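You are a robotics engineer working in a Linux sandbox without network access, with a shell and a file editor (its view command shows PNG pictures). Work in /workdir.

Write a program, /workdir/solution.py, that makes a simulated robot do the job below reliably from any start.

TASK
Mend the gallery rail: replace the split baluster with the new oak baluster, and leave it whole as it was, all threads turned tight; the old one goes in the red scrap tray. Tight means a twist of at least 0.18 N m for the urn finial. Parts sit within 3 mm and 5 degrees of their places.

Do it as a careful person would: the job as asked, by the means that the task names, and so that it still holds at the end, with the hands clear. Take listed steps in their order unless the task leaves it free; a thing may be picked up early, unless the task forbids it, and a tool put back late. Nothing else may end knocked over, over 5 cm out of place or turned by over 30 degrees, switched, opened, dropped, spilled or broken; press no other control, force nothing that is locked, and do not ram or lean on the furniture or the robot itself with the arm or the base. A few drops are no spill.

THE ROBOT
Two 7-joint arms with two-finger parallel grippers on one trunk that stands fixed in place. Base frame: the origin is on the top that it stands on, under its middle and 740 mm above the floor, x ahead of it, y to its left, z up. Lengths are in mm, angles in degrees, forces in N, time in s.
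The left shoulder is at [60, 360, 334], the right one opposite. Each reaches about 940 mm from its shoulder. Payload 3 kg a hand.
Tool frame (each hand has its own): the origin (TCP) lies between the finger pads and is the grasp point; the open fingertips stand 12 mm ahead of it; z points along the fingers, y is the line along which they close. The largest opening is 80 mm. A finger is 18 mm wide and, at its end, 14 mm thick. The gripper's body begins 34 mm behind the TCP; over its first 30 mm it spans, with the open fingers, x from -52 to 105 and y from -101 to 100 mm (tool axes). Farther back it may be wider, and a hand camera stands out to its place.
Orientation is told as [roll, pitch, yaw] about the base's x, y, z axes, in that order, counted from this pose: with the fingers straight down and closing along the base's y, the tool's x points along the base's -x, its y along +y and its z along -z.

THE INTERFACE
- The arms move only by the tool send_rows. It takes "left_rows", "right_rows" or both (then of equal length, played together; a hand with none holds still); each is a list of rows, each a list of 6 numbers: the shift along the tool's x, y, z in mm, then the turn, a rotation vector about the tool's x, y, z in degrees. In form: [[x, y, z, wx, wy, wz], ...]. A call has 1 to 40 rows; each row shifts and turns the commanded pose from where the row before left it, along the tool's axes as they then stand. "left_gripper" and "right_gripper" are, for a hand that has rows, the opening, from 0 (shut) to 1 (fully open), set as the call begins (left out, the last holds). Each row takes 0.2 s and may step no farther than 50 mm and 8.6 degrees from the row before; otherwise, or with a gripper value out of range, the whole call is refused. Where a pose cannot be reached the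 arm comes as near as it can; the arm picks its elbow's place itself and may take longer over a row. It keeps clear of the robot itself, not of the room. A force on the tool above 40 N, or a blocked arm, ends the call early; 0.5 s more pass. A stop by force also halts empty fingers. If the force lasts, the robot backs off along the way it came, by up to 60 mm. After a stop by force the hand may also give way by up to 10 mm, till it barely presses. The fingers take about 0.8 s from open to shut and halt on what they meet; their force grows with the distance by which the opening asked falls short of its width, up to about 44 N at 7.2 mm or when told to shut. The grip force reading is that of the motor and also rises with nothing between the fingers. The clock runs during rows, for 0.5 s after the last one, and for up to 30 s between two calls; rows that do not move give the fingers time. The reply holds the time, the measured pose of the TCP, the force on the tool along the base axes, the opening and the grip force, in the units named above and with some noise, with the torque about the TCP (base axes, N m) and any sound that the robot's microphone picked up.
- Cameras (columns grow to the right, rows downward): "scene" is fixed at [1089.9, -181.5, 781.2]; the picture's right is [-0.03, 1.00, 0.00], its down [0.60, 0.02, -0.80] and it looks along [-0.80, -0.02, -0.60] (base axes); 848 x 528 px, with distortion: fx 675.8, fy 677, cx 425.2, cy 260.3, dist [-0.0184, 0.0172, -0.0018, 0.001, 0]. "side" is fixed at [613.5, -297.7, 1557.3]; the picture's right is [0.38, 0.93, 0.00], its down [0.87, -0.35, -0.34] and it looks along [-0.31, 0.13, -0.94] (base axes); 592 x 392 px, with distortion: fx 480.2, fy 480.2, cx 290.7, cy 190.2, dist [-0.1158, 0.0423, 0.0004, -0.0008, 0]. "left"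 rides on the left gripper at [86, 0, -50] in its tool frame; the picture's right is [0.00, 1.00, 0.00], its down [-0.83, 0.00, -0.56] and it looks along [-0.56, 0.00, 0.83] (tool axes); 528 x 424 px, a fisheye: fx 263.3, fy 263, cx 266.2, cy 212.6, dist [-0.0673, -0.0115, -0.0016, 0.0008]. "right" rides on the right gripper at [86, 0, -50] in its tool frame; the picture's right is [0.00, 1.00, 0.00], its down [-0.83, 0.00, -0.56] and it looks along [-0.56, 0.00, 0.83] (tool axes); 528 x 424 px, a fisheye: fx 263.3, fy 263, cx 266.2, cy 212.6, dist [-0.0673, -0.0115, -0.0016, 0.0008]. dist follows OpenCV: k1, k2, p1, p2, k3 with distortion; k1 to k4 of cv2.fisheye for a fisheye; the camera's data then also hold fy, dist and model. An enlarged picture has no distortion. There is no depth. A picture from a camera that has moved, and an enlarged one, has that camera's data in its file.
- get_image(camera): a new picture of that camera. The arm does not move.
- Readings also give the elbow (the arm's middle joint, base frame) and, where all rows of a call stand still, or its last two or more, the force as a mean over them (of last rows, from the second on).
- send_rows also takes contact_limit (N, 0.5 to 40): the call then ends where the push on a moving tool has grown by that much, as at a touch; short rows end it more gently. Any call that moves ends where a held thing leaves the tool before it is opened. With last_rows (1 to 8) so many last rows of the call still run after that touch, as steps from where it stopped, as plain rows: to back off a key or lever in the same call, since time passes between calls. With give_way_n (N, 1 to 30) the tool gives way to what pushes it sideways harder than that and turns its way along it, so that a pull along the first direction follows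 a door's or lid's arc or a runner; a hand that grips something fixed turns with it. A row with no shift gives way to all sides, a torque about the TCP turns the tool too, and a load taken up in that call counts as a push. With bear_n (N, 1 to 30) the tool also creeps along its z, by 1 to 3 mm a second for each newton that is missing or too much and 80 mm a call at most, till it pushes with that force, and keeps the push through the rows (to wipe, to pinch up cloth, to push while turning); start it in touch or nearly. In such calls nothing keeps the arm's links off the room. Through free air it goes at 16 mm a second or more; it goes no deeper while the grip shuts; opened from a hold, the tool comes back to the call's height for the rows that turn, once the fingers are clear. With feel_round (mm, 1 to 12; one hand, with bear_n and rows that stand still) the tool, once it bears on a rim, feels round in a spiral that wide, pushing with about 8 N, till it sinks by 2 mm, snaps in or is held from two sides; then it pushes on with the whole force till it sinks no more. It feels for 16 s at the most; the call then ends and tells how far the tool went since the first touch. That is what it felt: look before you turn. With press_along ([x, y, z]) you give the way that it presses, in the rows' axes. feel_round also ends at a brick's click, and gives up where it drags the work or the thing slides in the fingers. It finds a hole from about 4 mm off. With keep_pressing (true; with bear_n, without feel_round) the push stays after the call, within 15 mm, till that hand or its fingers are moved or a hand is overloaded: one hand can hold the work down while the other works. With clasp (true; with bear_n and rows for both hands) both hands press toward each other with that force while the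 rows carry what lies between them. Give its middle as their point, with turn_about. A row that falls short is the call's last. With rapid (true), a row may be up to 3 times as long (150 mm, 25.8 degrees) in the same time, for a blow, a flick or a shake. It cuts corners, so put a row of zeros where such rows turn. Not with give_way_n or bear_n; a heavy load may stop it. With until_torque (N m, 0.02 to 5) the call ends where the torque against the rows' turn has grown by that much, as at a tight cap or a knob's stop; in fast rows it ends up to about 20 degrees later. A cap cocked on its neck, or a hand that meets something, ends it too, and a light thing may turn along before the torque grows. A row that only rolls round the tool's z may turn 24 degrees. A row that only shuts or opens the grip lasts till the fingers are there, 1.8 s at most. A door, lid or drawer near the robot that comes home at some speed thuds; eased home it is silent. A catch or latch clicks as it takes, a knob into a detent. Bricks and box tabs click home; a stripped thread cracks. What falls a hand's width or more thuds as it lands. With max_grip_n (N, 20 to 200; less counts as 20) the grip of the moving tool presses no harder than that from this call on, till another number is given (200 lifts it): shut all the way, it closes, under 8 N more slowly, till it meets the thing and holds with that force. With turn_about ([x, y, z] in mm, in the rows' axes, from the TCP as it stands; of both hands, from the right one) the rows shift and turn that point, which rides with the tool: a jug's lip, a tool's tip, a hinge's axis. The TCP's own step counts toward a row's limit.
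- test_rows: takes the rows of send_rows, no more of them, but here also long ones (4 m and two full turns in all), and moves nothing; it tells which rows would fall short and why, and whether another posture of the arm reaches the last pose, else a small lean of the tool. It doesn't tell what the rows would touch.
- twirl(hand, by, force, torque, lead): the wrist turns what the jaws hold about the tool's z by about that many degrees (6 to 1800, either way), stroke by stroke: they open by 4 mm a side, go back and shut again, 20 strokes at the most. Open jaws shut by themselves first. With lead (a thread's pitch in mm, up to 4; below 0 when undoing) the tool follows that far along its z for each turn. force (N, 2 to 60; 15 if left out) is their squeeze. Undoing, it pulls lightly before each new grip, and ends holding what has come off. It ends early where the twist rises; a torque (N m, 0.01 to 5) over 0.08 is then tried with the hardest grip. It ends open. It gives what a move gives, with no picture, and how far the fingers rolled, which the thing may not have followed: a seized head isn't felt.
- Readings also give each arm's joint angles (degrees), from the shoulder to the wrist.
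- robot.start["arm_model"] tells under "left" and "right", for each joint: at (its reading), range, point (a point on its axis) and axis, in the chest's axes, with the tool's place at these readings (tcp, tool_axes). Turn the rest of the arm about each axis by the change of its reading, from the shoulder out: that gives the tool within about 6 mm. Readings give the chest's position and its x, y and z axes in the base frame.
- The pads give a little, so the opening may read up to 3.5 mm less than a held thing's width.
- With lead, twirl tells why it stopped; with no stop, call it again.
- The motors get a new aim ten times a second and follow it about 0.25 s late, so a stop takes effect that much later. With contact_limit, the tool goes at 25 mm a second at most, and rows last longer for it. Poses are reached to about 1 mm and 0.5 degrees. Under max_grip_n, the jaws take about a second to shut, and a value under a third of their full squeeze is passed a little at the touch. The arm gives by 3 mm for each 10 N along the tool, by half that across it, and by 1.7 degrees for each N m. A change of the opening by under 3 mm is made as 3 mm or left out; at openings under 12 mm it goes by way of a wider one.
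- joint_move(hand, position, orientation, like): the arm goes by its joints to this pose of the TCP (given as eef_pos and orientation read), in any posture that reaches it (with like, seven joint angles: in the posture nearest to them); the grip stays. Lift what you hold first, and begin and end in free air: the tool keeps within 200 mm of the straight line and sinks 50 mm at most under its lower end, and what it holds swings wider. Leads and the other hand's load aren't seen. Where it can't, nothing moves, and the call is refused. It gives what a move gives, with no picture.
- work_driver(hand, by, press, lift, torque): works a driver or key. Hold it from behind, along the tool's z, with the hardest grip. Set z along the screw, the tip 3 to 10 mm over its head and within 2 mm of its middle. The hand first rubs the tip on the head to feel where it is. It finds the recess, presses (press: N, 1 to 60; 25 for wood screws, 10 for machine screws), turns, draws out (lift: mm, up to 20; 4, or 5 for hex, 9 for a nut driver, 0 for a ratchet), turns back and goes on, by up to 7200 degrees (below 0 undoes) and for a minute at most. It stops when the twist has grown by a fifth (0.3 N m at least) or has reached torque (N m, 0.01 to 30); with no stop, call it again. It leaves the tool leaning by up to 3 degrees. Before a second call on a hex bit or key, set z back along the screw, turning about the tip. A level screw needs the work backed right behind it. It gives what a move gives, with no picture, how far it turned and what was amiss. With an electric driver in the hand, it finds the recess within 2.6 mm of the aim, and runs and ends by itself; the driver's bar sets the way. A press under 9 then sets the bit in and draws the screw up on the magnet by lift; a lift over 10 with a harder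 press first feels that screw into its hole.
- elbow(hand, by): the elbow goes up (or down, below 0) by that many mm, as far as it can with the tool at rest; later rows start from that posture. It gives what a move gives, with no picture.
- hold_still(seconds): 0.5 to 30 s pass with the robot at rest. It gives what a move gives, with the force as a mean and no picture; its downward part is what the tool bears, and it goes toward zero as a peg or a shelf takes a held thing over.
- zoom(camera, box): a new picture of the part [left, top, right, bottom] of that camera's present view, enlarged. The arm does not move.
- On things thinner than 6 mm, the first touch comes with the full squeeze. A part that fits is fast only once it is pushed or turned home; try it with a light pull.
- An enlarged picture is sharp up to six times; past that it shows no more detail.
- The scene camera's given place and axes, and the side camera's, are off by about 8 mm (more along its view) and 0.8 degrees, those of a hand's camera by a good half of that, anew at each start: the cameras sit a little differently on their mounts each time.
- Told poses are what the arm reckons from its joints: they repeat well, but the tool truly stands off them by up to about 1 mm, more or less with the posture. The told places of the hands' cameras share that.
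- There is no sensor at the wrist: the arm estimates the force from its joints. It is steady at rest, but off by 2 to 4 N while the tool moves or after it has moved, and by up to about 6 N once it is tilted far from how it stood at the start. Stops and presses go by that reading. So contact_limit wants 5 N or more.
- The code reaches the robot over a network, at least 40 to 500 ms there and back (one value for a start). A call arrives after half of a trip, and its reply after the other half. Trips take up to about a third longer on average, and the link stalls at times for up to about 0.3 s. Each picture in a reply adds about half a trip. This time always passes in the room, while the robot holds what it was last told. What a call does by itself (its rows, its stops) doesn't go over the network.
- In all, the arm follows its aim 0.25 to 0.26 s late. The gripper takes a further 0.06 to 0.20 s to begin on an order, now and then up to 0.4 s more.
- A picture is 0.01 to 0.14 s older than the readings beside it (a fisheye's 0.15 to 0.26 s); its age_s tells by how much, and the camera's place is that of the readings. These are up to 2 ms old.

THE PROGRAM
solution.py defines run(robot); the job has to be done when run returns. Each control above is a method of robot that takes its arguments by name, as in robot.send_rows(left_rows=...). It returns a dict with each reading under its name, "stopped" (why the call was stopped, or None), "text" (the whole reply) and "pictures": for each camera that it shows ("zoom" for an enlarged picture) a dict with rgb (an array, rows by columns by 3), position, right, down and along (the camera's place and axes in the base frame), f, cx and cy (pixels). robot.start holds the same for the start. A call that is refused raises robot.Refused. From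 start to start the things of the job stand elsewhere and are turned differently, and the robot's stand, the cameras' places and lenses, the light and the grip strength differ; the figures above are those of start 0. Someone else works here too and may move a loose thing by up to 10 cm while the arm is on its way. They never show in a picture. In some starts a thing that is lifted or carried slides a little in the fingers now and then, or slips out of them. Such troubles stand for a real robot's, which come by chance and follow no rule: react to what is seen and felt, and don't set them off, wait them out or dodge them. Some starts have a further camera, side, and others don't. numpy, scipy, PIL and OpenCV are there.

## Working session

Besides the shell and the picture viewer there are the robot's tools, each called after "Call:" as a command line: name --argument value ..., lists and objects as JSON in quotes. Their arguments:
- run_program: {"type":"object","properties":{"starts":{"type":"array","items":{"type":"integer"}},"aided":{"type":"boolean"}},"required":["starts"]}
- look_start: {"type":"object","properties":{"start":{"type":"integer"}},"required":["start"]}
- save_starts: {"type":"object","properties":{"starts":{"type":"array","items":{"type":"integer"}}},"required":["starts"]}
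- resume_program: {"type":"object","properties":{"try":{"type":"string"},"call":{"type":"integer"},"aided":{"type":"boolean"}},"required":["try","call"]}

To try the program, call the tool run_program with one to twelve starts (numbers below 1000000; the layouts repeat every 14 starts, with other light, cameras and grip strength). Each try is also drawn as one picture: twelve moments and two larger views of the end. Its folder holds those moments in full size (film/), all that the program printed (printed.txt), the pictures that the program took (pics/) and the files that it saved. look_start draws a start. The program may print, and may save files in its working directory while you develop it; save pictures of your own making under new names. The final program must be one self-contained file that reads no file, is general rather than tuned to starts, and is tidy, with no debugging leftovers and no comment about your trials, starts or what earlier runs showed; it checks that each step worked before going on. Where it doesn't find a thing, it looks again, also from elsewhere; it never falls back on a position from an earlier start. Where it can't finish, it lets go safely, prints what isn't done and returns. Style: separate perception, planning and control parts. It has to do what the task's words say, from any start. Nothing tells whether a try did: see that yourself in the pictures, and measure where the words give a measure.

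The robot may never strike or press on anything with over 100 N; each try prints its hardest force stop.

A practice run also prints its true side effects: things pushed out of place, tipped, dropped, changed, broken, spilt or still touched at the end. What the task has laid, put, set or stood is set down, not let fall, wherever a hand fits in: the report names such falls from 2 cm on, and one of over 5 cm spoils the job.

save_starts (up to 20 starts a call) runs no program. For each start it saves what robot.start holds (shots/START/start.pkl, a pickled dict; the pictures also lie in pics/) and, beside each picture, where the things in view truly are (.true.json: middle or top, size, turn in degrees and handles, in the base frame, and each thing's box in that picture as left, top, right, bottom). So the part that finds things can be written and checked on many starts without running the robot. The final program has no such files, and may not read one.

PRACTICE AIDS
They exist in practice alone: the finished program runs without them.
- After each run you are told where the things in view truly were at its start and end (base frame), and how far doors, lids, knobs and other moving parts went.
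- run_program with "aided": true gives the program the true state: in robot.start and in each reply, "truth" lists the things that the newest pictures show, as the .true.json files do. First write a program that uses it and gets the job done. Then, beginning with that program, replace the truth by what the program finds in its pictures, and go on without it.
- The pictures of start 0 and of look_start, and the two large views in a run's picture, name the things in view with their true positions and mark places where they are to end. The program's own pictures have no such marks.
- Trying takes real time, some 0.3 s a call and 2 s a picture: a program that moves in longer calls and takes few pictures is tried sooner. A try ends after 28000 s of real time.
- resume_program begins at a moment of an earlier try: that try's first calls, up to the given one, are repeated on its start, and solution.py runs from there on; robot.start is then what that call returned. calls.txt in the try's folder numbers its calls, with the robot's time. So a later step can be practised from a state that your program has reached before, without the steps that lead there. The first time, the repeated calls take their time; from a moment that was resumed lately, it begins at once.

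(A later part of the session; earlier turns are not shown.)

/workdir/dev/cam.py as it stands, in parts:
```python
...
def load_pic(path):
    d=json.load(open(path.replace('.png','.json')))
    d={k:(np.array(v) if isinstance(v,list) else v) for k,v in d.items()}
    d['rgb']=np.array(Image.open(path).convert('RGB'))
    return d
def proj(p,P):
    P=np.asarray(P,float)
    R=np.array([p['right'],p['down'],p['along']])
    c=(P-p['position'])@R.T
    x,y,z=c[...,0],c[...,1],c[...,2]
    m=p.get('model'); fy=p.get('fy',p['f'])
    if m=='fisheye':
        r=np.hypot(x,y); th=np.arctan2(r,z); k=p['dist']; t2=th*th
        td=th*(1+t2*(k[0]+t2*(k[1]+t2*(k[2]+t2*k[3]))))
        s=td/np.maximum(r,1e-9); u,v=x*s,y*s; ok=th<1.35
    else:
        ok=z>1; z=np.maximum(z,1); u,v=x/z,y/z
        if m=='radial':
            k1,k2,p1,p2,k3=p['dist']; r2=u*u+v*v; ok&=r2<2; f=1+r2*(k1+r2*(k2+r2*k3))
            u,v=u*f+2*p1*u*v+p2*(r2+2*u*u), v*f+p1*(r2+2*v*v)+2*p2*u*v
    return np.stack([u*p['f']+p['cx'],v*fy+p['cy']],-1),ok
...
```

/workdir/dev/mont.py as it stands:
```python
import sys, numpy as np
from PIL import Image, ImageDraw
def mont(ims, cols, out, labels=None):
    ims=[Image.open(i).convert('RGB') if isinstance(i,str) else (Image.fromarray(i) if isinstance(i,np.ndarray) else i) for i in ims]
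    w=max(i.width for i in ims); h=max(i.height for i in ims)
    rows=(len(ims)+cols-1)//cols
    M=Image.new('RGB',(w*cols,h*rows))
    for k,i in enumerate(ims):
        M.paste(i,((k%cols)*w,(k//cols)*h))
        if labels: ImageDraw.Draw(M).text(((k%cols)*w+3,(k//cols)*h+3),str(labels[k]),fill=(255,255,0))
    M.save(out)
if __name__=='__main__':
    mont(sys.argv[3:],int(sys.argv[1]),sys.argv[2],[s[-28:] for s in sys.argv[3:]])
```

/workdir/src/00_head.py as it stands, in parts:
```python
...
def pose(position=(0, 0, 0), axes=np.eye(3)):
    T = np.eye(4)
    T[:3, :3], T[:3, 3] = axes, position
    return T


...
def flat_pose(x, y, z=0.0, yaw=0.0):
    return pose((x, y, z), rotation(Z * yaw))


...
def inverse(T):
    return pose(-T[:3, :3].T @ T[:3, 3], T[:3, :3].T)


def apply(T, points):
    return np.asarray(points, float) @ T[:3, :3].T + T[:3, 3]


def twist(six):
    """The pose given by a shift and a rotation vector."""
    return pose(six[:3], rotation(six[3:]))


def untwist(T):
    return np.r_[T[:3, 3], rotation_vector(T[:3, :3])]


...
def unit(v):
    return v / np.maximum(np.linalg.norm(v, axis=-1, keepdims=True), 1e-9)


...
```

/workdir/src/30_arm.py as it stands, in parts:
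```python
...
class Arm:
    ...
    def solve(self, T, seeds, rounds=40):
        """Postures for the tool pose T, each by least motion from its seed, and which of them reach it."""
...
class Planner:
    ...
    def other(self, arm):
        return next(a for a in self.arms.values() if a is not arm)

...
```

```bash
cd /workdir && cat > src/10_models.py <<'E'


# =============================================================================
# Part models
# =============================================================================

FACETS = 28
EDGE_SPACING = 1.5


class Shape:
    """A rigid body of convex pieces, with points spread along its edges.

    edges:  point, direction and the normals of the two faces that meet there
    planes: the faces of each piece; bounds: a sphere round each piece
    """

    def __init__(self, edges=(), planes=(), bounds=()):
        self.edges = np.reshape(edges, (-1, 4, 3))
        self.planes = np.reshape(planes, (-1, FACETS + 2, 4))
        self.bounds = np.reshape(bounds, (-1, 4))

    def __add__(self, other):
        return Shape(np.r_[self.edges, other.edges], np.r_[self.planes, other.planes],
                     np.r_[self.bounds, other.bounds])

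    def at(self, T):
        edges = self.edges @ T[:3, :3].T
        edges[:, 0] += T[:3, 3]
        return Shape(edges, self.planes @ inverse(T), np.c_[apply(T, self.bounds[:, :3]), self.bounds[:, 3]])

    def blank(self):
        """The same body as a mere obstacle to the view."""
        return Shape((), self.planes, self.bounds)

    def hides(self, eye, points):
        """Which of the points lie behind or inside a piece."""
        length = np.linalg.norm(points - eye, axis=1)
        rays, centres = (points - eye) / length[:, None], self.bounds[:, :3] - eye
        aside = (centres ** 2).sum(1) - (rays @ centres.T) ** 2
        ray, piece = np.nonzero(aside < self.bounds[:, 3] ** 2)
        height = (self.planes @ np.r_[eye, 1] + 0.08)[piece]
        slope = np.einsum("npi,ni->np", self.planes[piece, :, :3], rays[ray])
        meet = -height / np.where(np.abs(slope) < 1e-9, 1e-9, slope)
        enter = np.where(slope <= -1e-9, meet, 0).max(1)
        leave = np.minimum(np.where(slope > -1e-9, meet, np.inf).min(1), length[ray])
        hidden = np.zeros(len(points), bool)
        hidden[ray[enter < leave]] = True
        return hidden


def edge_points(start, end, normal_a, normal_b):
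    start, end, normal_a, normal_b = (np.reshape(v, (-1, 3)) for v in (start, end, normal_a, normal_b))
    counts = np.ceil(np.linalg.norm(end - start, axis=1) / EDGE_SPACING).astype(int)
    index = np.repeat(np.arange(len(counts)), counts)
    share = (np.arange(len(index)) - np.repeat(np.cumsum(counts) - counts, counts) + 0.5) / counts[index]
    way = (end - start)[index]
    return np.stack([start[index] + way * share[:, None], unit(way), normal_a[index], normal_b[index]], 1)


def loft(rings):
    """The solid through polygons that follow each other along z, each running anticlockwise."""
    rings = np.array(rings, float)
    ahead = np.roll(rings, -1, 1)
    sides = unit(np.cross(ahead[1:] - rings[:-1], rings[1:] - ahead[:-1]))
    cap = np.broadcast_to(Z, sides[:1].shape)
    edges = np.r_[edge_points(rings, ahead, np.r_[-cap, sides], np.r_[sides, cap]),
                  edge_points(rings[:-1], rings[1:], sides, np.roll(sides, 1, 1))]
    planes, bounds = [], []
    for low, high, normals in zip(rings, rings[1:], sides):
        if high[0, 2] > low[0, 2]:
            corners = np.r_[low, high]
            normals = np.resize(np.r_[normals, [Z, -Z]], (FACETS + 2, 3))
            planes.append(np.c_[normals, -(normals @ corners.T).max(1)])
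            bounds.append(np.r_[corners.mean(0), np.linalg.norm(corners - corners.mean(0), axis=1).max()])
    return Shape(edges, planes, bounds)


def circle(radius, z):
    angle = np.arange(FACETS) * 2 * np.pi / FACETS
    return np.c_[radius * np.cos(angle), radius * np.sin(angle), np.full(FACETS, z)]


def rectangle(x, y, z):
    return np.array([(x, y, z), (-x, y, z), (-x, -y, z), (x, -y, z)], float)


def turned(*profile):
    return loft([circle(radius, z) for radius, z in profile])


def squared(*profile):
    return loft([rectangle(half, half, z) for half, z in profile])


def moulding(length, *profile):
    """A bar along x whose section has these half widths and heights, from the bottom up."""
    section = list(profile) + [(-y, z) for y, z in profile[::-1]]
    return loft([[(y, z, x) for y, z in section] for x in (-length / 2, length / 2)]).at(pose(axes=np.c_[Y, Z, X]))


def hole(rim):
    """The rim of a hole in a top face."""
    ahead = np.roll(rim, -1, 0)
    return Shape(edge_points(rim, ahead, np.broadcast_to(Z, rim.shape), unit(np.cross(Z, ahead - rim))))


def in_a_row(shape, places):
    return sum((shape.at(flat_pose(x, 0)) for x in places), Shape())


def solid(boxes, grown=0.0):
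    return sum((loft([rectangle(*half[:2], z) for z in (-half[2], half[2])]).at(pose(centre, axes))
                for centre, axes, half in zip(boxes.centre, boxes.axes, boxes.half + grown)), Shape()).blank()


MORTISES = (-112.0, -56.0, 0.0, 56.0, 112.0)
STUDS = (-168.0, 168.0)
BASE_TOP, POST_TOP, STUD_TOP = 28.0, 150.0, 189.0
BALUSTER_FOOT, TOP_RAIL_SEAT, FINIAL_SEAT = 19.0, 164.0, 182.0
TRAY_FLOOR = 4.0

POST_SECTION = [(20, -16), (20, 16), (16, 20), (-16, 20), (-20, 16), (-20, -16), (-16, -20), (16, -20)]
FRAME = (moulding(400, (34, 0), (34, 20), (26, BASE_TOP))
         + in_a_row(hole(rectangle(7.5, 7.5, BASE_TOP)), MORTISES)
         + in_a_row(loft([[(x, y, z) for x, y in POST_SECTION] for z in (BASE_TOP, POST_TOP)])
                    + turned((3, POST_TOP), (3, STUD_TOP - 1), (2, STUD_TOP)), STUDS))
BALUSTER = (squared((5.5, 0), (7, 1.5), (7, 9)) + squared((11, 9), (11, 27), (8.5, 29.5))
            + turned((7, 30), (10, 32), (10, 35), (6.5, 39), (10, 46), (11, 53), (10, 65), (7, 85), (5.5, 102),
                     (8, 105), (8, 107), (6, 109), (9, 113))
            + squared((8.5, 113), (11, 115), (11, 131)) + squared((7, 131), (7, 140.5), (5.5, 142)))
SUB_RAIL = (moulding(380, (20, 0), (20, 13), (19, 14)) + in_a_row(hole(rectangle(7.5, 7.5, 14)), MORTISES)
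            + in_a_row(hole(circle(3.75, 14)), STUDS))
TOP_RAIL = (moulding(394, (22, 0), (25.5, 5), (25.5, 12), (22, 16), (16, 18))
            + in_a_row(hole(circle(3.75, 18)), STUDS))
FINIAL = turned((14, 0), (14, 3), (7, 8), (7, 11), (12, 16), (16, 24), (17, 30), (16, 35), (15, 36), (16, 37), (10, 43), (3.5, 46), (5, 50), (2, 55))
TRAY = loft([rectangle(60, 90, z) for z in (0, 30)]) + hole(rectangle(55, 85, 30))
E
cat > src/20_sight.py <<'E'


# =============================================================================
# Perception: pictures, and the pose of a part from its edges
# =============================================================================

class View:
    """A picture with its camera. The mount says where a hand's camera sits on its tool."""

    def __init__(self, picture, mount=None):
        self.picture, self.mount = picture, mount
        self.rgb = picture["rgb"]
        self.height, self.width = self.rgb.shape[:2]
        axes = np.c_[picture["right"], picture["down"], picture["along"]]
        self.told = pose(picture["position"], Rotation.from_matrix(axes).as_matrix())
        self.tool = self.told @ inverse(mount.told) if mount else None
        self.cover = Shape()
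        self.logarithm = None

    @property
    def camera(self):
        return self.tool @ self.mount.true if self.mount else self.told

    def project(self, points):
        """Pixels of points, and which of them lie in the picture."""
        p = self.picture
        x, y, z = np.moveaxis(apply(inverse(self.camera), points), -1, 0)
        if p.get("model") == "fisheye":
            radius = np.maximum(np.hypot(x, y), 1e-9)
            angle = np.arctan2(radius, z)
            bent = angle * np.polyval([*p["dist"][::-1], 1], angle ** 2)
            u, v, seen = x * bent / radius, y * bent / radius, (angle < 1.3) & (bent < 0.97)
        else:
            u, v = x / np.maximum(z, 1), y / np.maximum(z, 1)
            seen = z > 1
            if "dist" in p:
                k1, k2, p1, p2, k3 = p["dist"]
                r2 = u * u + v * v
                seen &= r2 < 2
                gain = 1 + r2 * (k1 + r2 * (k2 + r2 * k3))
                u, v = (u * gain + 2 * p1 * u * v + p2 * (r2 + 2 * u * u),
                        v * gain + 2 * p2 * u * v + p1 * (r2 + 2 * v * v))
        u, v = u * p["f"] + p["cx"], v * p.get("fy", p["f"]) + p["cy"]
        return np.stack([u, v], -1), seen & (u > 2) & (u < self.width - 3) & (v > 2) & (v < self.height - 3)

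    def visible_edges(self, shape, others, most):
        """Points on the outline and the creases of a shape that this view shows."""
        eye = self.camera[:3, 3]
        point, _, normal_a, normal_b = shape.edges.transpose(1, 0, 2)
        sight = unit(eye - point)
        a, b = (sight * normal_a).sum(1), (sight * normal_b).sum(1)
        crease = (np.minimum(a, b) > 0) & ((normal_a * normal_b).sum(1) < 0.8)
        edges = shape.edges[(a * b < 0) | crease]
        pixels, seen = self.project(edges[:, 0])
        step = np.linalg.norm(self.project(edges[:, 0] + edges[:, 1] * EDGE_SPACING)[0] - pixels, axis=1)
        edges, step = edges[seen], step[seen]
        keep = np.diff(np.floor(np.cumsum(step) / max(4.0, step.sum() / (2 * most))), prepend=0) > 0
        edges = edges[keep]
        return edges[~(shape + others + self.cover).hides(eye, edges[:, 0])]

    def edges_across(self, pixels, normals, reach, count=6):
        """Offsets along the normals and strengths of the clearest edges that cross them."""
        if self.logarithm is None:
            self.logarithm = np.log(cv2.GaussianBlur(self.rgb.astype(np.float32), (0, 0), 0.6) + 20)
        offsets = np.arange(-reach - 2, reach + 3)
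        line = pixels[:, None] + normals[:, None] * offsets[:, None]
        tangents = normals[:, None, ::-1] * [1, -1]
        profile = np.mean([cv2.remap(self.logarithm, (line + tangents * k).astype(np.float32), None,
                                     cv2.INTER_LINEAR, borderMode=cv2.BORDER_REPLICATE)
                           for k in (-3, -1.5, 0, 1.5, 3)], 0)
        slope = np.linalg.norm(profile[:, 2:] - profile[:, :-2], axis=2)
        before, here, after = slope[:, :-2], slope[:, 1:-1], slope[:, 2:]
        strength = np.where((here > before) & (here >= after), here ** 2 / (here ** 2 + 0.12 ** 2), 0)
        place = offsets[2:-2] + 0.5 * (after - before) / np.maximum(2 * here - before - after, 1e-6)
        order = np.argsort(-strength * (1 - 0.3 * np.abs(offsets[2:-2]) / reach), axis=1)[:, :count]
        return np.take_along_axis(place, order, 1), np.take_along_axis(strength, order, 1)


Fit = namedtuple("Fit", "pose match count information")


def edge_observations(views, shape, others, centre, spread):
    """For each edge point: how it moves with the pose, the picture's edges near it, and its pixels per mm."""
    found = []
    for view in views:
        edges = view.visible_edges(shape, others, 1200 // max(len(views), 2))
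        if len(edges) < 8:
            continue
        points = edges[:, 0]
        pixels = view.project(points)[0]
        along = unit(view.project(points + edges[:, 1] * 0.1)[0] - pixels)
        normals = along[:, ::-1] * [1, -1]
        slide = np.stack([((view.project(points + axis * 0.1)[0] - pixels) * normals).sum(1) / 0.1
                          for axis in centre[:3, :3].T], 1)
        motion = np.c_[slide, np.radians(np.cross(apply(inverse(centre), points), slide))]
        reach = int(np.clip(2.5 * np.percentile(np.linalg.norm(motion * spread, axis=1), 80), 4, 70))
        found.append((motion, *view.edges_across(pixels, normals, reach), np.linalg.norm(slide, axis=1)))
    return [np.concatenate(column) for column in zip(*found)]


def align(observations, starts, width, prior, stiffness):
    """Draws each start onto the picture's edges; gives the best change of pose, its match and its information."""
    motion, places, strengths, scale = observations
    fine = np.hypot(0.7, 0.15 * scale)
    change = starts
    for blur in np.r_[np.geomspace(1, 0.08, 8), 0, 0, 0]:
        tolerance = np.hypot(fine, blur * np.linalg.norm(motion * width, axis=1))
        miss = places - (change @ motion.T)[..., None]
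        weights = strengths * np.exp(-0.5 * (miss / (1.5 * tolerance[:, None])) ** 2)
        best = weights.argmax(2)[..., None]
        miss, match = (np.take_along_axis(a, best, 2)[..., 0] for a in (miss, weights))
        weight = match / tolerance ** 2 * min(1.0, 150 / len(motion))
        information = (motion.T * weight[:, None]) @ motion
        pull = (weight * miss) @ motion + (prior - change) * stiffness
        change = change + np.linalg.solve(information + np.diag(stiffness), pull[..., None])[..., 0]
    winner = np.argmax(match.mean(1) - 0.002 * ((change - prior) ** 2 * stiffness).sum(1))
    return change[winner], match[winner].mean(), information[winner]


def fit_pose(views, shape, guess, spread, others=Shape(), pivot=None):
    """The pose near the guess at which the shape's edges lie best on those in the pictures.

    spread: how far the guess may be off along and about the axes of the pivot,
    which is the guess itself unless given.
    """
    pivot = guess if pivot is None else pivot
    spread = np.array(spread, float)
    total, random = np.zeros(6), np.random.default_rng(0)
    for search, tries in ((spread, 48), (np.minimum(spread, [1.5] * 3 + [0.7] * 3), 12),
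                          (np.minimum(spread, [0.4] * 3 + [0.2] * 3), 1)):
        centre = pivot @ twist(total)
        observations = edge_observations(views, shape.at(centre @ inverse(pivot) @ guess), others, centre, search)
        if not observations:
            return Fit(guess, 0.0, 0, np.zeros((6, 6)))
        starts = np.r_[np.zeros((1, 6)), random.normal(0, search, (tries - 1, 6))]
        change, match, information = align(observations, starts, search / 3, -total, spread ** -2.0)
        total = untwist(twist(total) @ twist(change))
    return Fit(pivot @ twist(total) @ inverse(pivot) @ guess, match, len(observations[0]), information)


CAMERA_ON_TOOL = pose((86, 0, -50), np.c_[Y, unit(np.array([-0.8262, 0, -0.5634])), unit(np.array([-0.5634, 0, 0.8262]))])


class Mount:
    """Where a hand's camera sits on its tool: as told, and as measured."""

    def __init__(self, told):
        self.told = self.true = told
E
cat > dev/lib.py <<'E'
import glob,sys,json,pickle,time
import numpy as np, cv2
from PIL import Image
sys.path.insert(0,'/workdir/dev')
from mont import mont
from cam import load_pic, rect
np.set_printoptions(suppress=True,linewidth=200,precision=2)
exec(''.join(open(f).read() for f in sorted(glob.glob('/workdir/src/*.py'))))
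def overlay(view,shape,others=Shape(),gamma=.7,scale=1,most=1500):
    im=(255*(view.rgb/255.)**gamma).astype('u1')
    if scale!=1: im=cv2.resize(im,None,fx=scale,fy=scale,interpolation=cv2.INTER_CUBIC)
    e=view.visible_edges(shape,others,most)
    for u,v in (view.project(e[:,0])[0]+.5)*scale-.5:
        cv2.circle(im,(int(round(u*16)),int(round(v*16))),8,(0,255,0),-1,cv2.LINE_AA,4)
    return im
def pic(run,n): return load_pic(glob.glob(f'/workdir/runs/{run:03d}_*/pics/{n:03d}_*.png')[0])
E
cat > dev/t1.py <<'E'
from lib import *
for s in range(0,28,3):
    d=pickle.load(open(f'/workdir/shots/{s}/start.pkl','rb'))
    for h in HANDS:
        v=View(d['pictures'][h]); T=pose(d[h+'_eef_pos'],Rotation.from_euler('xyz',d[h+'_orientation'],degrees=True).as_matrix()@FINGERS_DOWN)
        print(untwist(inverse(CAMERA_ON_TOOL)@inverse(T)@v.told),end=' ')
    print()
S=set()
for f in glob.glob('/workdir/shots/*/pics/*.true.json'):
    for t in json.load(open(f))['things']: S.add((t['name'],tuple(t['size'])))
print(sorted(S))
m=Mount(CAMERA_ON_TOOL)
G=flat_pose(258,57,0,47)
bal=in_a_row(BALUSTER.at(flat_pose(0,0,19)),MORTISES)
ims=[]
for run,n,sh in [(3,6,2),(4,36,2),(5,75,1),(5,96,0),(5,98,0),(5,99,0)]:
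    v=View(pic(run,n),m)
    S=FRAME+bal
    if sh>0: S=S+SUB_RAIL.at(flat_pose(0,0,150))
    if sh>1: S=S+TOP_RAIL.at(flat_pose(0,0,164))+FINIAL.at(flat_pose(-168,0,182))
    t=time.time(); f=fit_pose([v],S,G,[4,4,4,.7,.7,.7]); print(n,untwist(inverse(G)@f.pose),f.match,f.count,time.time()-t)
    ims.append(overlay(v,S.at(f.pose),scale=1.3))
mont(ims,3,'/workdir/dev/view/a.png')
E
cd dev && python3 t1.py
```

```text
[ 0.5  -0.2   0.47  0.05 -0.07  0.  ] [-0.1   2.42 -0.53  0.05 -0.06 -0.04] 
[-0.1  -0.22 -0.03 -0.02  0.03  0.09] [-1.4   0.49 -1.96 -0.01  0.04  0.05] 
[ 0.4  -0.14 -0.33  0.12 -0.12 -0.02] [ 0.2   1.89 -0.65  0.07 -0.12 -0.  ] 
[ 0.55 -0.44 -0.06  0.    0.05 -0.07] [ 0.64  1.9  -0.46  0.09  0.09 -0.05] 
[-0.5  -0.22 -0.03  0.12  0.01  0.05] [-0.6  -0.28 -2.25  0.14  0.04  0.02] 
[ 0.5  -0.64  0.05  0.05  0.    0.04] [ 1.7   2.06 -0.89  0.01 -0.01  0.06] 
[-0.3  -0.18  0.06  0.17 -0.06  0.02] [-0.9  -0.47 -2.5   0.15 -0.1   0.01] 
[ 0.   -0.06  0.08  0.05  0.08 -0.02] [-1.75  1.09 -1.43  0.    0.04  0.01] 
[ 0.46 -0.2   0.11  0.08  0.02  0.02] [-0.15  2.34 -0.59  0.09  0.05 -0.06] 
[-0.3   0.5  -0.02  0.12  0.02  0.04] [-1.7   0.74 -1.43  0.04  0.05  0.02] Traceback (most recent call last):
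  File "/workdir/dev/t1.py", line 10, in <module>
    for t in json.load(open(f))['things']: S.add((t['name'],tuple(t['size'])))
                                                                  ~^^^^^^^^
KeyError: 'size'
```

View /workdir/dev/view/a.png

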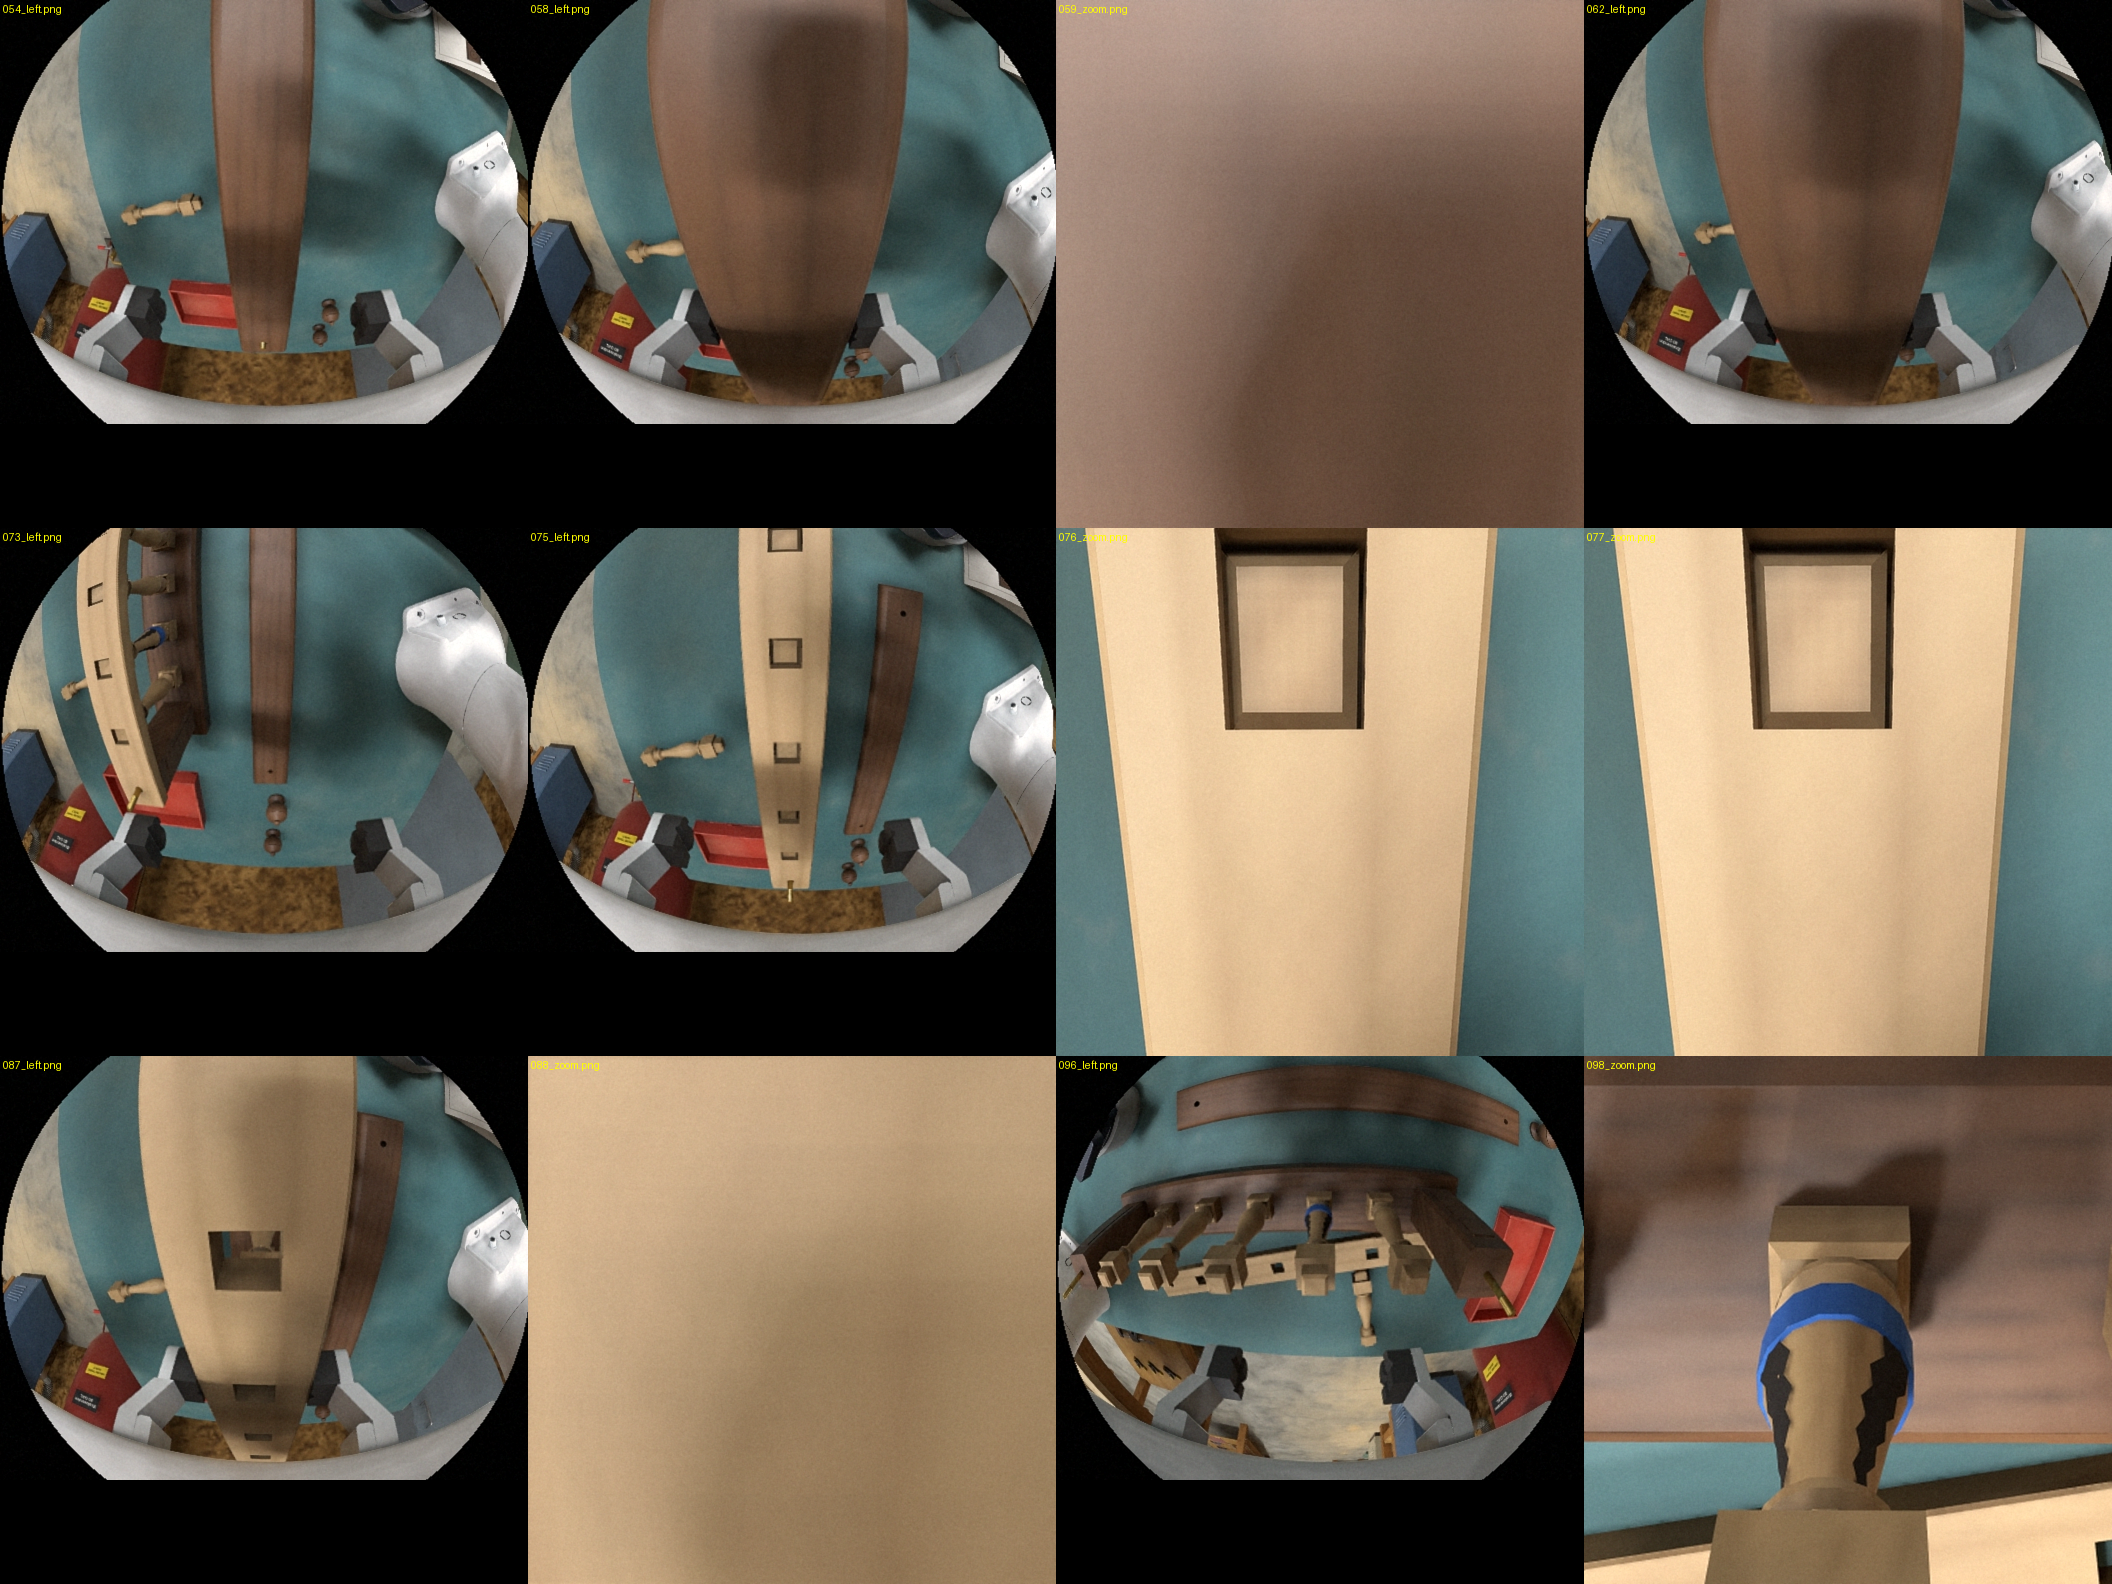

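```bash
cd /workdir && cat > solution.py <<'E'
import sys
sys.path.insert(0,'/workdir/dev')
from lib import *
def toolof(d,h): return pose(d[h+'_eef_pos'],Rotation.from_euler('xyz',d[h+'_orientation'],degrees=True).as_matrix()@FINGERS_DOWN)
def run(robot):
    d=robot.start
    def rep(h,d,p):
        T=toolof(d,h); v=View(p); D=T@CAMERA_ON_TOOL
        print(h,T[:3,3].round(),np.round(d[h+'_orientation']),'tool',untwist(inverse(T)@v.told@inverse(CAMERA_ON_TOOL)),'base',v.told[:3,3]-D[:3,3])
    for h in HANDS:
        rep(h,d,d['pictures'][h])
    for h in HANDS:
        for row in ([0,0,0,0,0,0],[0,0,0,0,0,8],[0,0,0,0,0,-8],[0,0,0,0,0,-8],[0,0,0,0,0,8],[-10,0,-5,0,0,0],[0,0,0,0,3,0]):
            d=robot.send_rows(**{h+'_rows':[row]*10+[[0]*6]*3})
            rep(h,d,robot.get_image(camera=h)['pictures'][h])
E
cd dev; sed -i "s/S.add((t\['name'\],tuple(t\['size'\])))/S.add((t['name'],tuple(t.get('size',()))))/; 2,7d" t1.py; python3 t1.py
```

```text
[('air compressor safety valve ring', ()), ('gallery base rail', (400.0, 68.0, 189.0)), ('molded top rail', (394.0, 51.0, 18.0)), ('mortised sub rail', (380.0, 40.0, 14.0)), ('oak baluster', (22.0, 22.0, 142.0)), ('red scrap tray', (110.0, 170.0)), ('red scrap tray', (120.0, 180.0, 30.0)), ('split baluster', (22.0, 22.0, 142.0)), ('urn finial', (34.0, 34.0, 55.0))]
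6 [-0.83  0.22  4.14 -0.18 -0.11 -0.23] 0.5392545014735527 343 0.16843962669372559
36 [-2.23  0.94  4.77 -0.2  -0.29 -0.05] 0.5536902152224823 448 0.14563298225402832
75 [-3.05 -3.22  2.08  0.07  0.49 -0.2 ] 0.7285730878399256 229 0.11559605598449707
96 [-1.26  0.86 -0.27 -0.13 -0.7   0.13] 0.6293181485007853 795 0.1596682071685791
98 [-0.63  0.35  0.24 -0.42 -0.77  0.08] 0.43921590967074453 449 0.1382758617401123
99 [-1.78  0.88  1.23  0.36 -0.57  0.55] 0.6500751604188852 282 0.09176135063171387
```

Call:
run_program --starts '[0]' --aided true

```text
start 0: the program ran to its end; ended at 55 s after 28 calls; force stops 0; side effects: none; picture: runs/009_start0/film.png
truly, at the start (base frame, mm): gallery base rail middle [148.0, -87.0, 95.0], turned 29.0 degrees; oak baluster middle [51.0, -143.0, 90.0], turned 29.0 degrees; oak baluster middle [99.0, -115.0, 90.0], turned 29.0 degrees; oak baluster middle [148.0, -87.0, 90.0], turned 29.0 degrees; oak baluster middle [433.0, -61.0, 11.0], turned 53.0 degrees; oak baluster middle [246.0, -32.0, 90.0], turned 29.0 degrees; mortised sub rail middle [148.0, -87.0, 157.0], turned 29.0 degrees; molded top rail middle [148.0, -87.0, 173.0], turned 29.0 degrees; urn finial middle [2.0, -170.0, 209.0], turned 29.0 degrees; urn finial middle [294.0, -5.0, 209.0], turned 29.0 degrees; split baluster middle [197.0, -60.0, 90.0], turned 29.0 degrees; red scrap tray top [417.0, 106.0, 4.0], turned 45.0 degrees; red scrap tray middle [417.0, 106.0, 15.0], turned 45.0 degrees
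truly, at the end (base frame, mm): gallery base rail middle [148.0, -87.0, 95.0], turned 29.0 degrees; oak baluster middle [51.0, -143.0, 90.0], turned 29.0 degrees; oak baluster middle [99.0, -115.0, 90.0], turned 29.0 degrees; oak baluster middle [148.0, -87.0, 90.0], turned 29.0 degrees; oak baluster middle [433.0, -61.0, 11.0], turned 53.0 degrees; oak baluster middle [246.0, -32.0, 90.0], turned 29.0 degrees; mortised sub rail middle [148.0, -87.0, 157.0], turned 29.0 degrees; molded top rail middle [148.0, -87.0, 173.0], turned 29.0 degrees; urn finial middle [2.0, -170.0, 209.0], turned 29.0 degrees; urn finial middle [294.0, -5.0, 209.0], turned 29.0 degrees; split baluster middle [197.0, -60.0, 90.0], turned 29.0 degrees; red scrap tray top [417.0, 106.0, 4.0], turned 45.0 degrees
left [409.  37. 449.] [0. 0. 0.] tool [-0.05  0.39  0.58  0.06  0.05  0.04] base [ 0.1  0.5 -0.5]
right [ 492. -467.  432.] [0. 0. 0.] tool [-1.65 -0.16 -1.72  0.07  0.05  0.  ] base [ 1.7 -0.1  1.8]
left [409.  37. 449.] [0. 0. 0.] tool [-0.05  0.28  0.58  0.05  0.05  0.05] base [ 0.1  0.4 -0.5]
left [409.  37. 449.] [ -0.   0. -80.] tool [ 0.8   0.26  0.2  -0.05  0.07  0.05] base [ 0.16  0.78 -0.1 ]
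left [409.  37. 449.] [-0.  0. -0.] tool [0.16 0.35 0.19 0.06 0.06 0.04] base [-0.1   0.46 -0.1 ]
left [408.  37. 449.] [ 0. -0. 80.] tool [-0.1  -0.35  0.26  0.03  0.1   0.03] base [ 0.31  0.14 -0.1 ]
left [409.  37. 449.] [-0.  0. -0.] tool [ 0.1   0.43  0.39  0.1  -0.   -0.03] base [-0.1   0.46 -0.4 ]
left [508.  38. 499.] [-0.  0. -0.] tool [ 0.21  0.44  0.22  0.08  0.01 -0.03] base [-0.2   0.46 -0.2 ]
left [508.  38. 498.] [-0. 30. -0.] tool [-0.14  0.37  0.12 -0.04  0.04  0.08] base [ 0.13  0.45 -0.14]
right [ 492. -467.  432.] [0. 0. 0.] tool [-1.66 -0.17 -1.83  0.07  0.05  0.  ] base [ 1.7 -0.1  1.9]
right [ 492. -467.  432.] [ -0.  -0. -80.] tool [-0.    1.68 -1.82 -0.04  0.05 -0.01] base [1.63 0.25 1.9 ]
right [ 492. -467.  432.] [ 0. -0.  0.] tool [-1.4  -0.15 -1.79  0.05  0.11 -0.  ] base [ 1.49 -0.1   1.95]
right [ 492. -467.  432.] [ 0.  0. 80.] tool [-0.08 -1.67 -1.8   0.04  0.1   0.04] base [ 1.58 -0.1   1.95]
right [ 492. -467.  432.] [ 0. -0.  0.] tool [-1.72 -0.05 -1.92  0.09  0.08 -0.01] base [1.79 0.   2.05]
right [ 591. -467.  481.] [ 0. -0.  0.] tool [-1.63  0.13 -1.84  0.11  0.07 -0.02] base [1.69 0.2  1.95]
right [ 591. -467.  482.] [-0. 30. -0.] tool [-0.71  0.22 -2.72 -0.01  0.07  0.07] base [2.08 0.33 2.07]
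```

```bash
cd /workdir/dev && cat > t2.py <<'E'
from lib import *
def toolof(d,h): return pose(d[h+'_eef_pos'],Rotation.from_euler('xyz',d[h+'_orientation'],degrees=True).as_matrix()@FINGERS_DOWN)
for s in range(28):
    d=pickle.load(open(f'/workdir/shots/{s}/start.pkl','rb'))
    print(s,end=' ')
    for h in HANDS:
        v=View(d['pictures'][h]); T=toolof(d,h); D=T@CAMERA_ON_TOOL
        print(T[:3,3].round(),(v.told[:3,3]-D[:3,3]).round(1),'model',(np.array(d['arm_model'][h]['tcp'])+d['chest position']-T[:3,3]).round(1),end=' | ')
    print(d['chest position'])
E
python3 t2.py
```

```text
0 [409.  37. 449.] [ 0.1  0.5 -0.5] model [ 0.  -0.1 -0.1] | [ 492. -467.  432.] [ 1.7 -0.1  1.8] model [-0.1 -0.2  0. ] | [0.0, -0.1, 334.0]
1 [576.  39. 413.] [-1.1  0.4 -0.8] model [0.  0.  0.2] | [ 396. -396.  435.] [1.5 0.1 1.5] model [0. 0. 0.] | [-0.0, 0.0, 334.1]
2 [610. 123. 408.] [ 0.2  0.  -0.3] model [ 0.  -0.4  0. ] | [ 694. -360.  390.] [ 1.4 -1.1  1.9] model [-0.1 -0.2  0.2] | [0.0, -0.1, 334.0]
3 [543.  71. 381.] [-0.2 -0.1 -0.1] model [ 0.  -0.1  0.1] | [ 694. -360.  389.] [-0.7 -1.4  1.9] model [ 0.2 -0.1  0.1] | [0.2, -0.1, 334.0]
4 [532.  -1. 401.] [-0.2  0.5  0. ] model [-0.1  0.4 -0.1] | [ 694. -360.  390.] [1.1 0.6 1.7] model [-0.1  0.2 -0. ] | [-0.1, 0.2, 333.9]
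5 [530.  93. 404.] [ 0.  -0.3  0. ] model [ 0.1 -0.1  0.3] | [ 422. -318.  384.] [-0.6 -1.   1.4] model [ 0.2 -0.   0.2] | [0.0, -0.1, 334.1]
6 [535. 185. 430.] [-0.3  0.4  0.2] model [-0.2  0.2  0.3] | [ 538. -270.  410.] [1.2 0.2 1.6] model [0. 0. 0.] | [0.0, 0.1, 334.0]
7 [531. 395. 444.] [-0.1 -0.1 -0.2] model [ 0.  -0.1  0.1] | [ 552. -132.  468.] [ 1.4 -0.8  2. ] model [0.2 0.1 0.3] | [0.1, 0.1, 334.2]
8 [485. 200. 457.] [-0.6 -0.1 -0. ] model [ 0.2 -0.1  0.1] | [ 598. -206.  445.] [-1.3  0.9  1.5] model [0.4 0.  0. ] | [0.2, -0.0, 334.0]
9 [563. -17. 371.] [-0.4  0.5 -0.2] model [-0.2  0.2  0.1] | [ 695. -361.  389.] [1.3 0.6 1.5] model [0.  0.1 0.1] | [0.0, 0.1, 334.2]
10 [483. -39. 447.] [ 0.3  0.6 -0.2] model [-0.  -0.1  0. ] | [ 397. -429.  386.] [ 1.8 -0.6  2.2] model [ 0.  -0.1  0.2] | [-0.1, -0.1, 333.9]
11 [535. 137. 457.] [ 0.1  0.2 -0.1] model [-0.2  0.1  0.1] | [ 695. -360.  390.] [ 0.7 -1.4  1.8] model [-0.2  0.   0. ] | [-0.1, 0.0, 334.0]
12 [595. 328. 432.] [-0.2 -0.5 -0.1] model [0.2 0.1 0.2] | [ 592. -113.  380.] [-1.5 -0.6  1.7] model [0.2 0.1 0.1] | [0.1, 0.1, 334.1]
13 [531.  42. 372.] [ 0.2  0.1 -0.2] model [-0.1 -0.1 -0.1] | [ 385. -426.  454.] [ 1.3 -0.9  2.1] model [-0.2 -0.1  0.2] | [-0.1, -0.1, 334.0]
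14 [547.   6. 424.] [-0.5 -0.5  0.1] model [ 0.1 -0.2  0.4] | [ 449. -439.  438.] [-1.9 -0.5  1.5] model [ 0.1 -0.1  0.1] | [0.2, -0.1, 334.1]
15 [515.  20. 446.] [-0.5  0.5 -0.4] model [0.  0.2 0.1] | [ 487. -456.  450.] [1.2 1.7 1.9] model [-0.1  0.2  0. ] | [-0.0, 0.1, 334.1]
16 [571. 180. 460.] [ 0.1 -0.7  0. ] model [ 0.3 -0.1 -0.1] | [ 694. -360.  390.] [-1.4 -0.6  1.4] model [0.  0.  0.1] | [-0.0, 0.0, 334.0]
17 [519.  44. 382.] [-0.5  0.3  0. ] model [0.1 0.  0.2] | [ 694. -360.  389.] [-0.5  1.7  2.1] model [0.3 0.1 0.2] | [0.1, 0.1, 334.0]
18 [574.   8. 401.] [-0.1 -0.3 -0.1] model [ 0.  -0.1 -0.1] | [ 694. -361.  389.] [-1.8 -0.9  1.8] model [ 0.3 -0.1  0.1] | [0.2, -0.1, 333.9]
19 [524. 100. 438.] [ 0.  -0.4 -0.3] model [ 0.1  0.2 -0.3] | [ 541. -433.  475.] [-1.3 -1.3  1.7] model [ 0.   0.3 -0.1] | [0.0, 0.2, 333.9]
20 [647. 224. 442.] [-0.3  0.3 -0.3] model [ 0.  -0.3  0. ] | [ 492. -190.  406.] [0.8 1.8 1.8] model [0.  0.1 0.2] | [-0.1, -0.1, 334.2]
21 [453. 263. 436.] [ 0.   0.  -0.1] model [-0.3 -0.2  0. ] | [407. -51. 459.] [ 0.1 -1.7  1.8] model [-0.2 -0.3  0. ] | [-0.2, -0.3, 334.1]
22 [492. 247. 450.] [0.  0.1 0. ] model [-0.1  0.2  0. ] | [ 656. -219.  450.] [-1.  -1.5  1.8] model [0.  0.  0.1] | [0.0, -0.0, 333.9]
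23 [480. -69. 433.] [ 0.1  0.2 -0.1] model [-0.2  0.1  0.1] | [ 694. -360.  390.] [ 1.8 -1.4  0.2] model [-0.1  0.  -0.1] | [-0.1, 0.1, 334.1]
24 [632.   4. 377.] [-0.1  0.5 -0.2] model [-0.2  0.   0.1] | [ 372. -448.  375.] [ 1.6 -0.2  1.8] model [-0.2  0.   0.3] | [-0.1, -0.0, 334.2]
25 [505. 212. 453.] [-0.5 -0.4 -0.2] model [ 0.1  0.1 -0.1] | [ 694. -360.  389.] [-1.7  0.5  1.3] model [ 0.1  0.1 -0.3] | [0.1, 0.1, 333.9]
26 [495. 258. 376.] [ 0.2 -0.8 -0.2] model [-0.1 -0.1  0. ] | [ 586. -139.  381.] [-1.2 -1.6  2. ] model [0.  0.1 0. ] | [-0.1, -0.0, 334.0]
27 [574. -14. 422.] [ 0.4 -0.3  0.3] model [ 0.1  0.1 -0.1] | [ 437. -342.  410.] [-0.2 -1.7  1.6] model [ 0.  -0.1  0. ] | [0.0, 0.1, 334.0]
```

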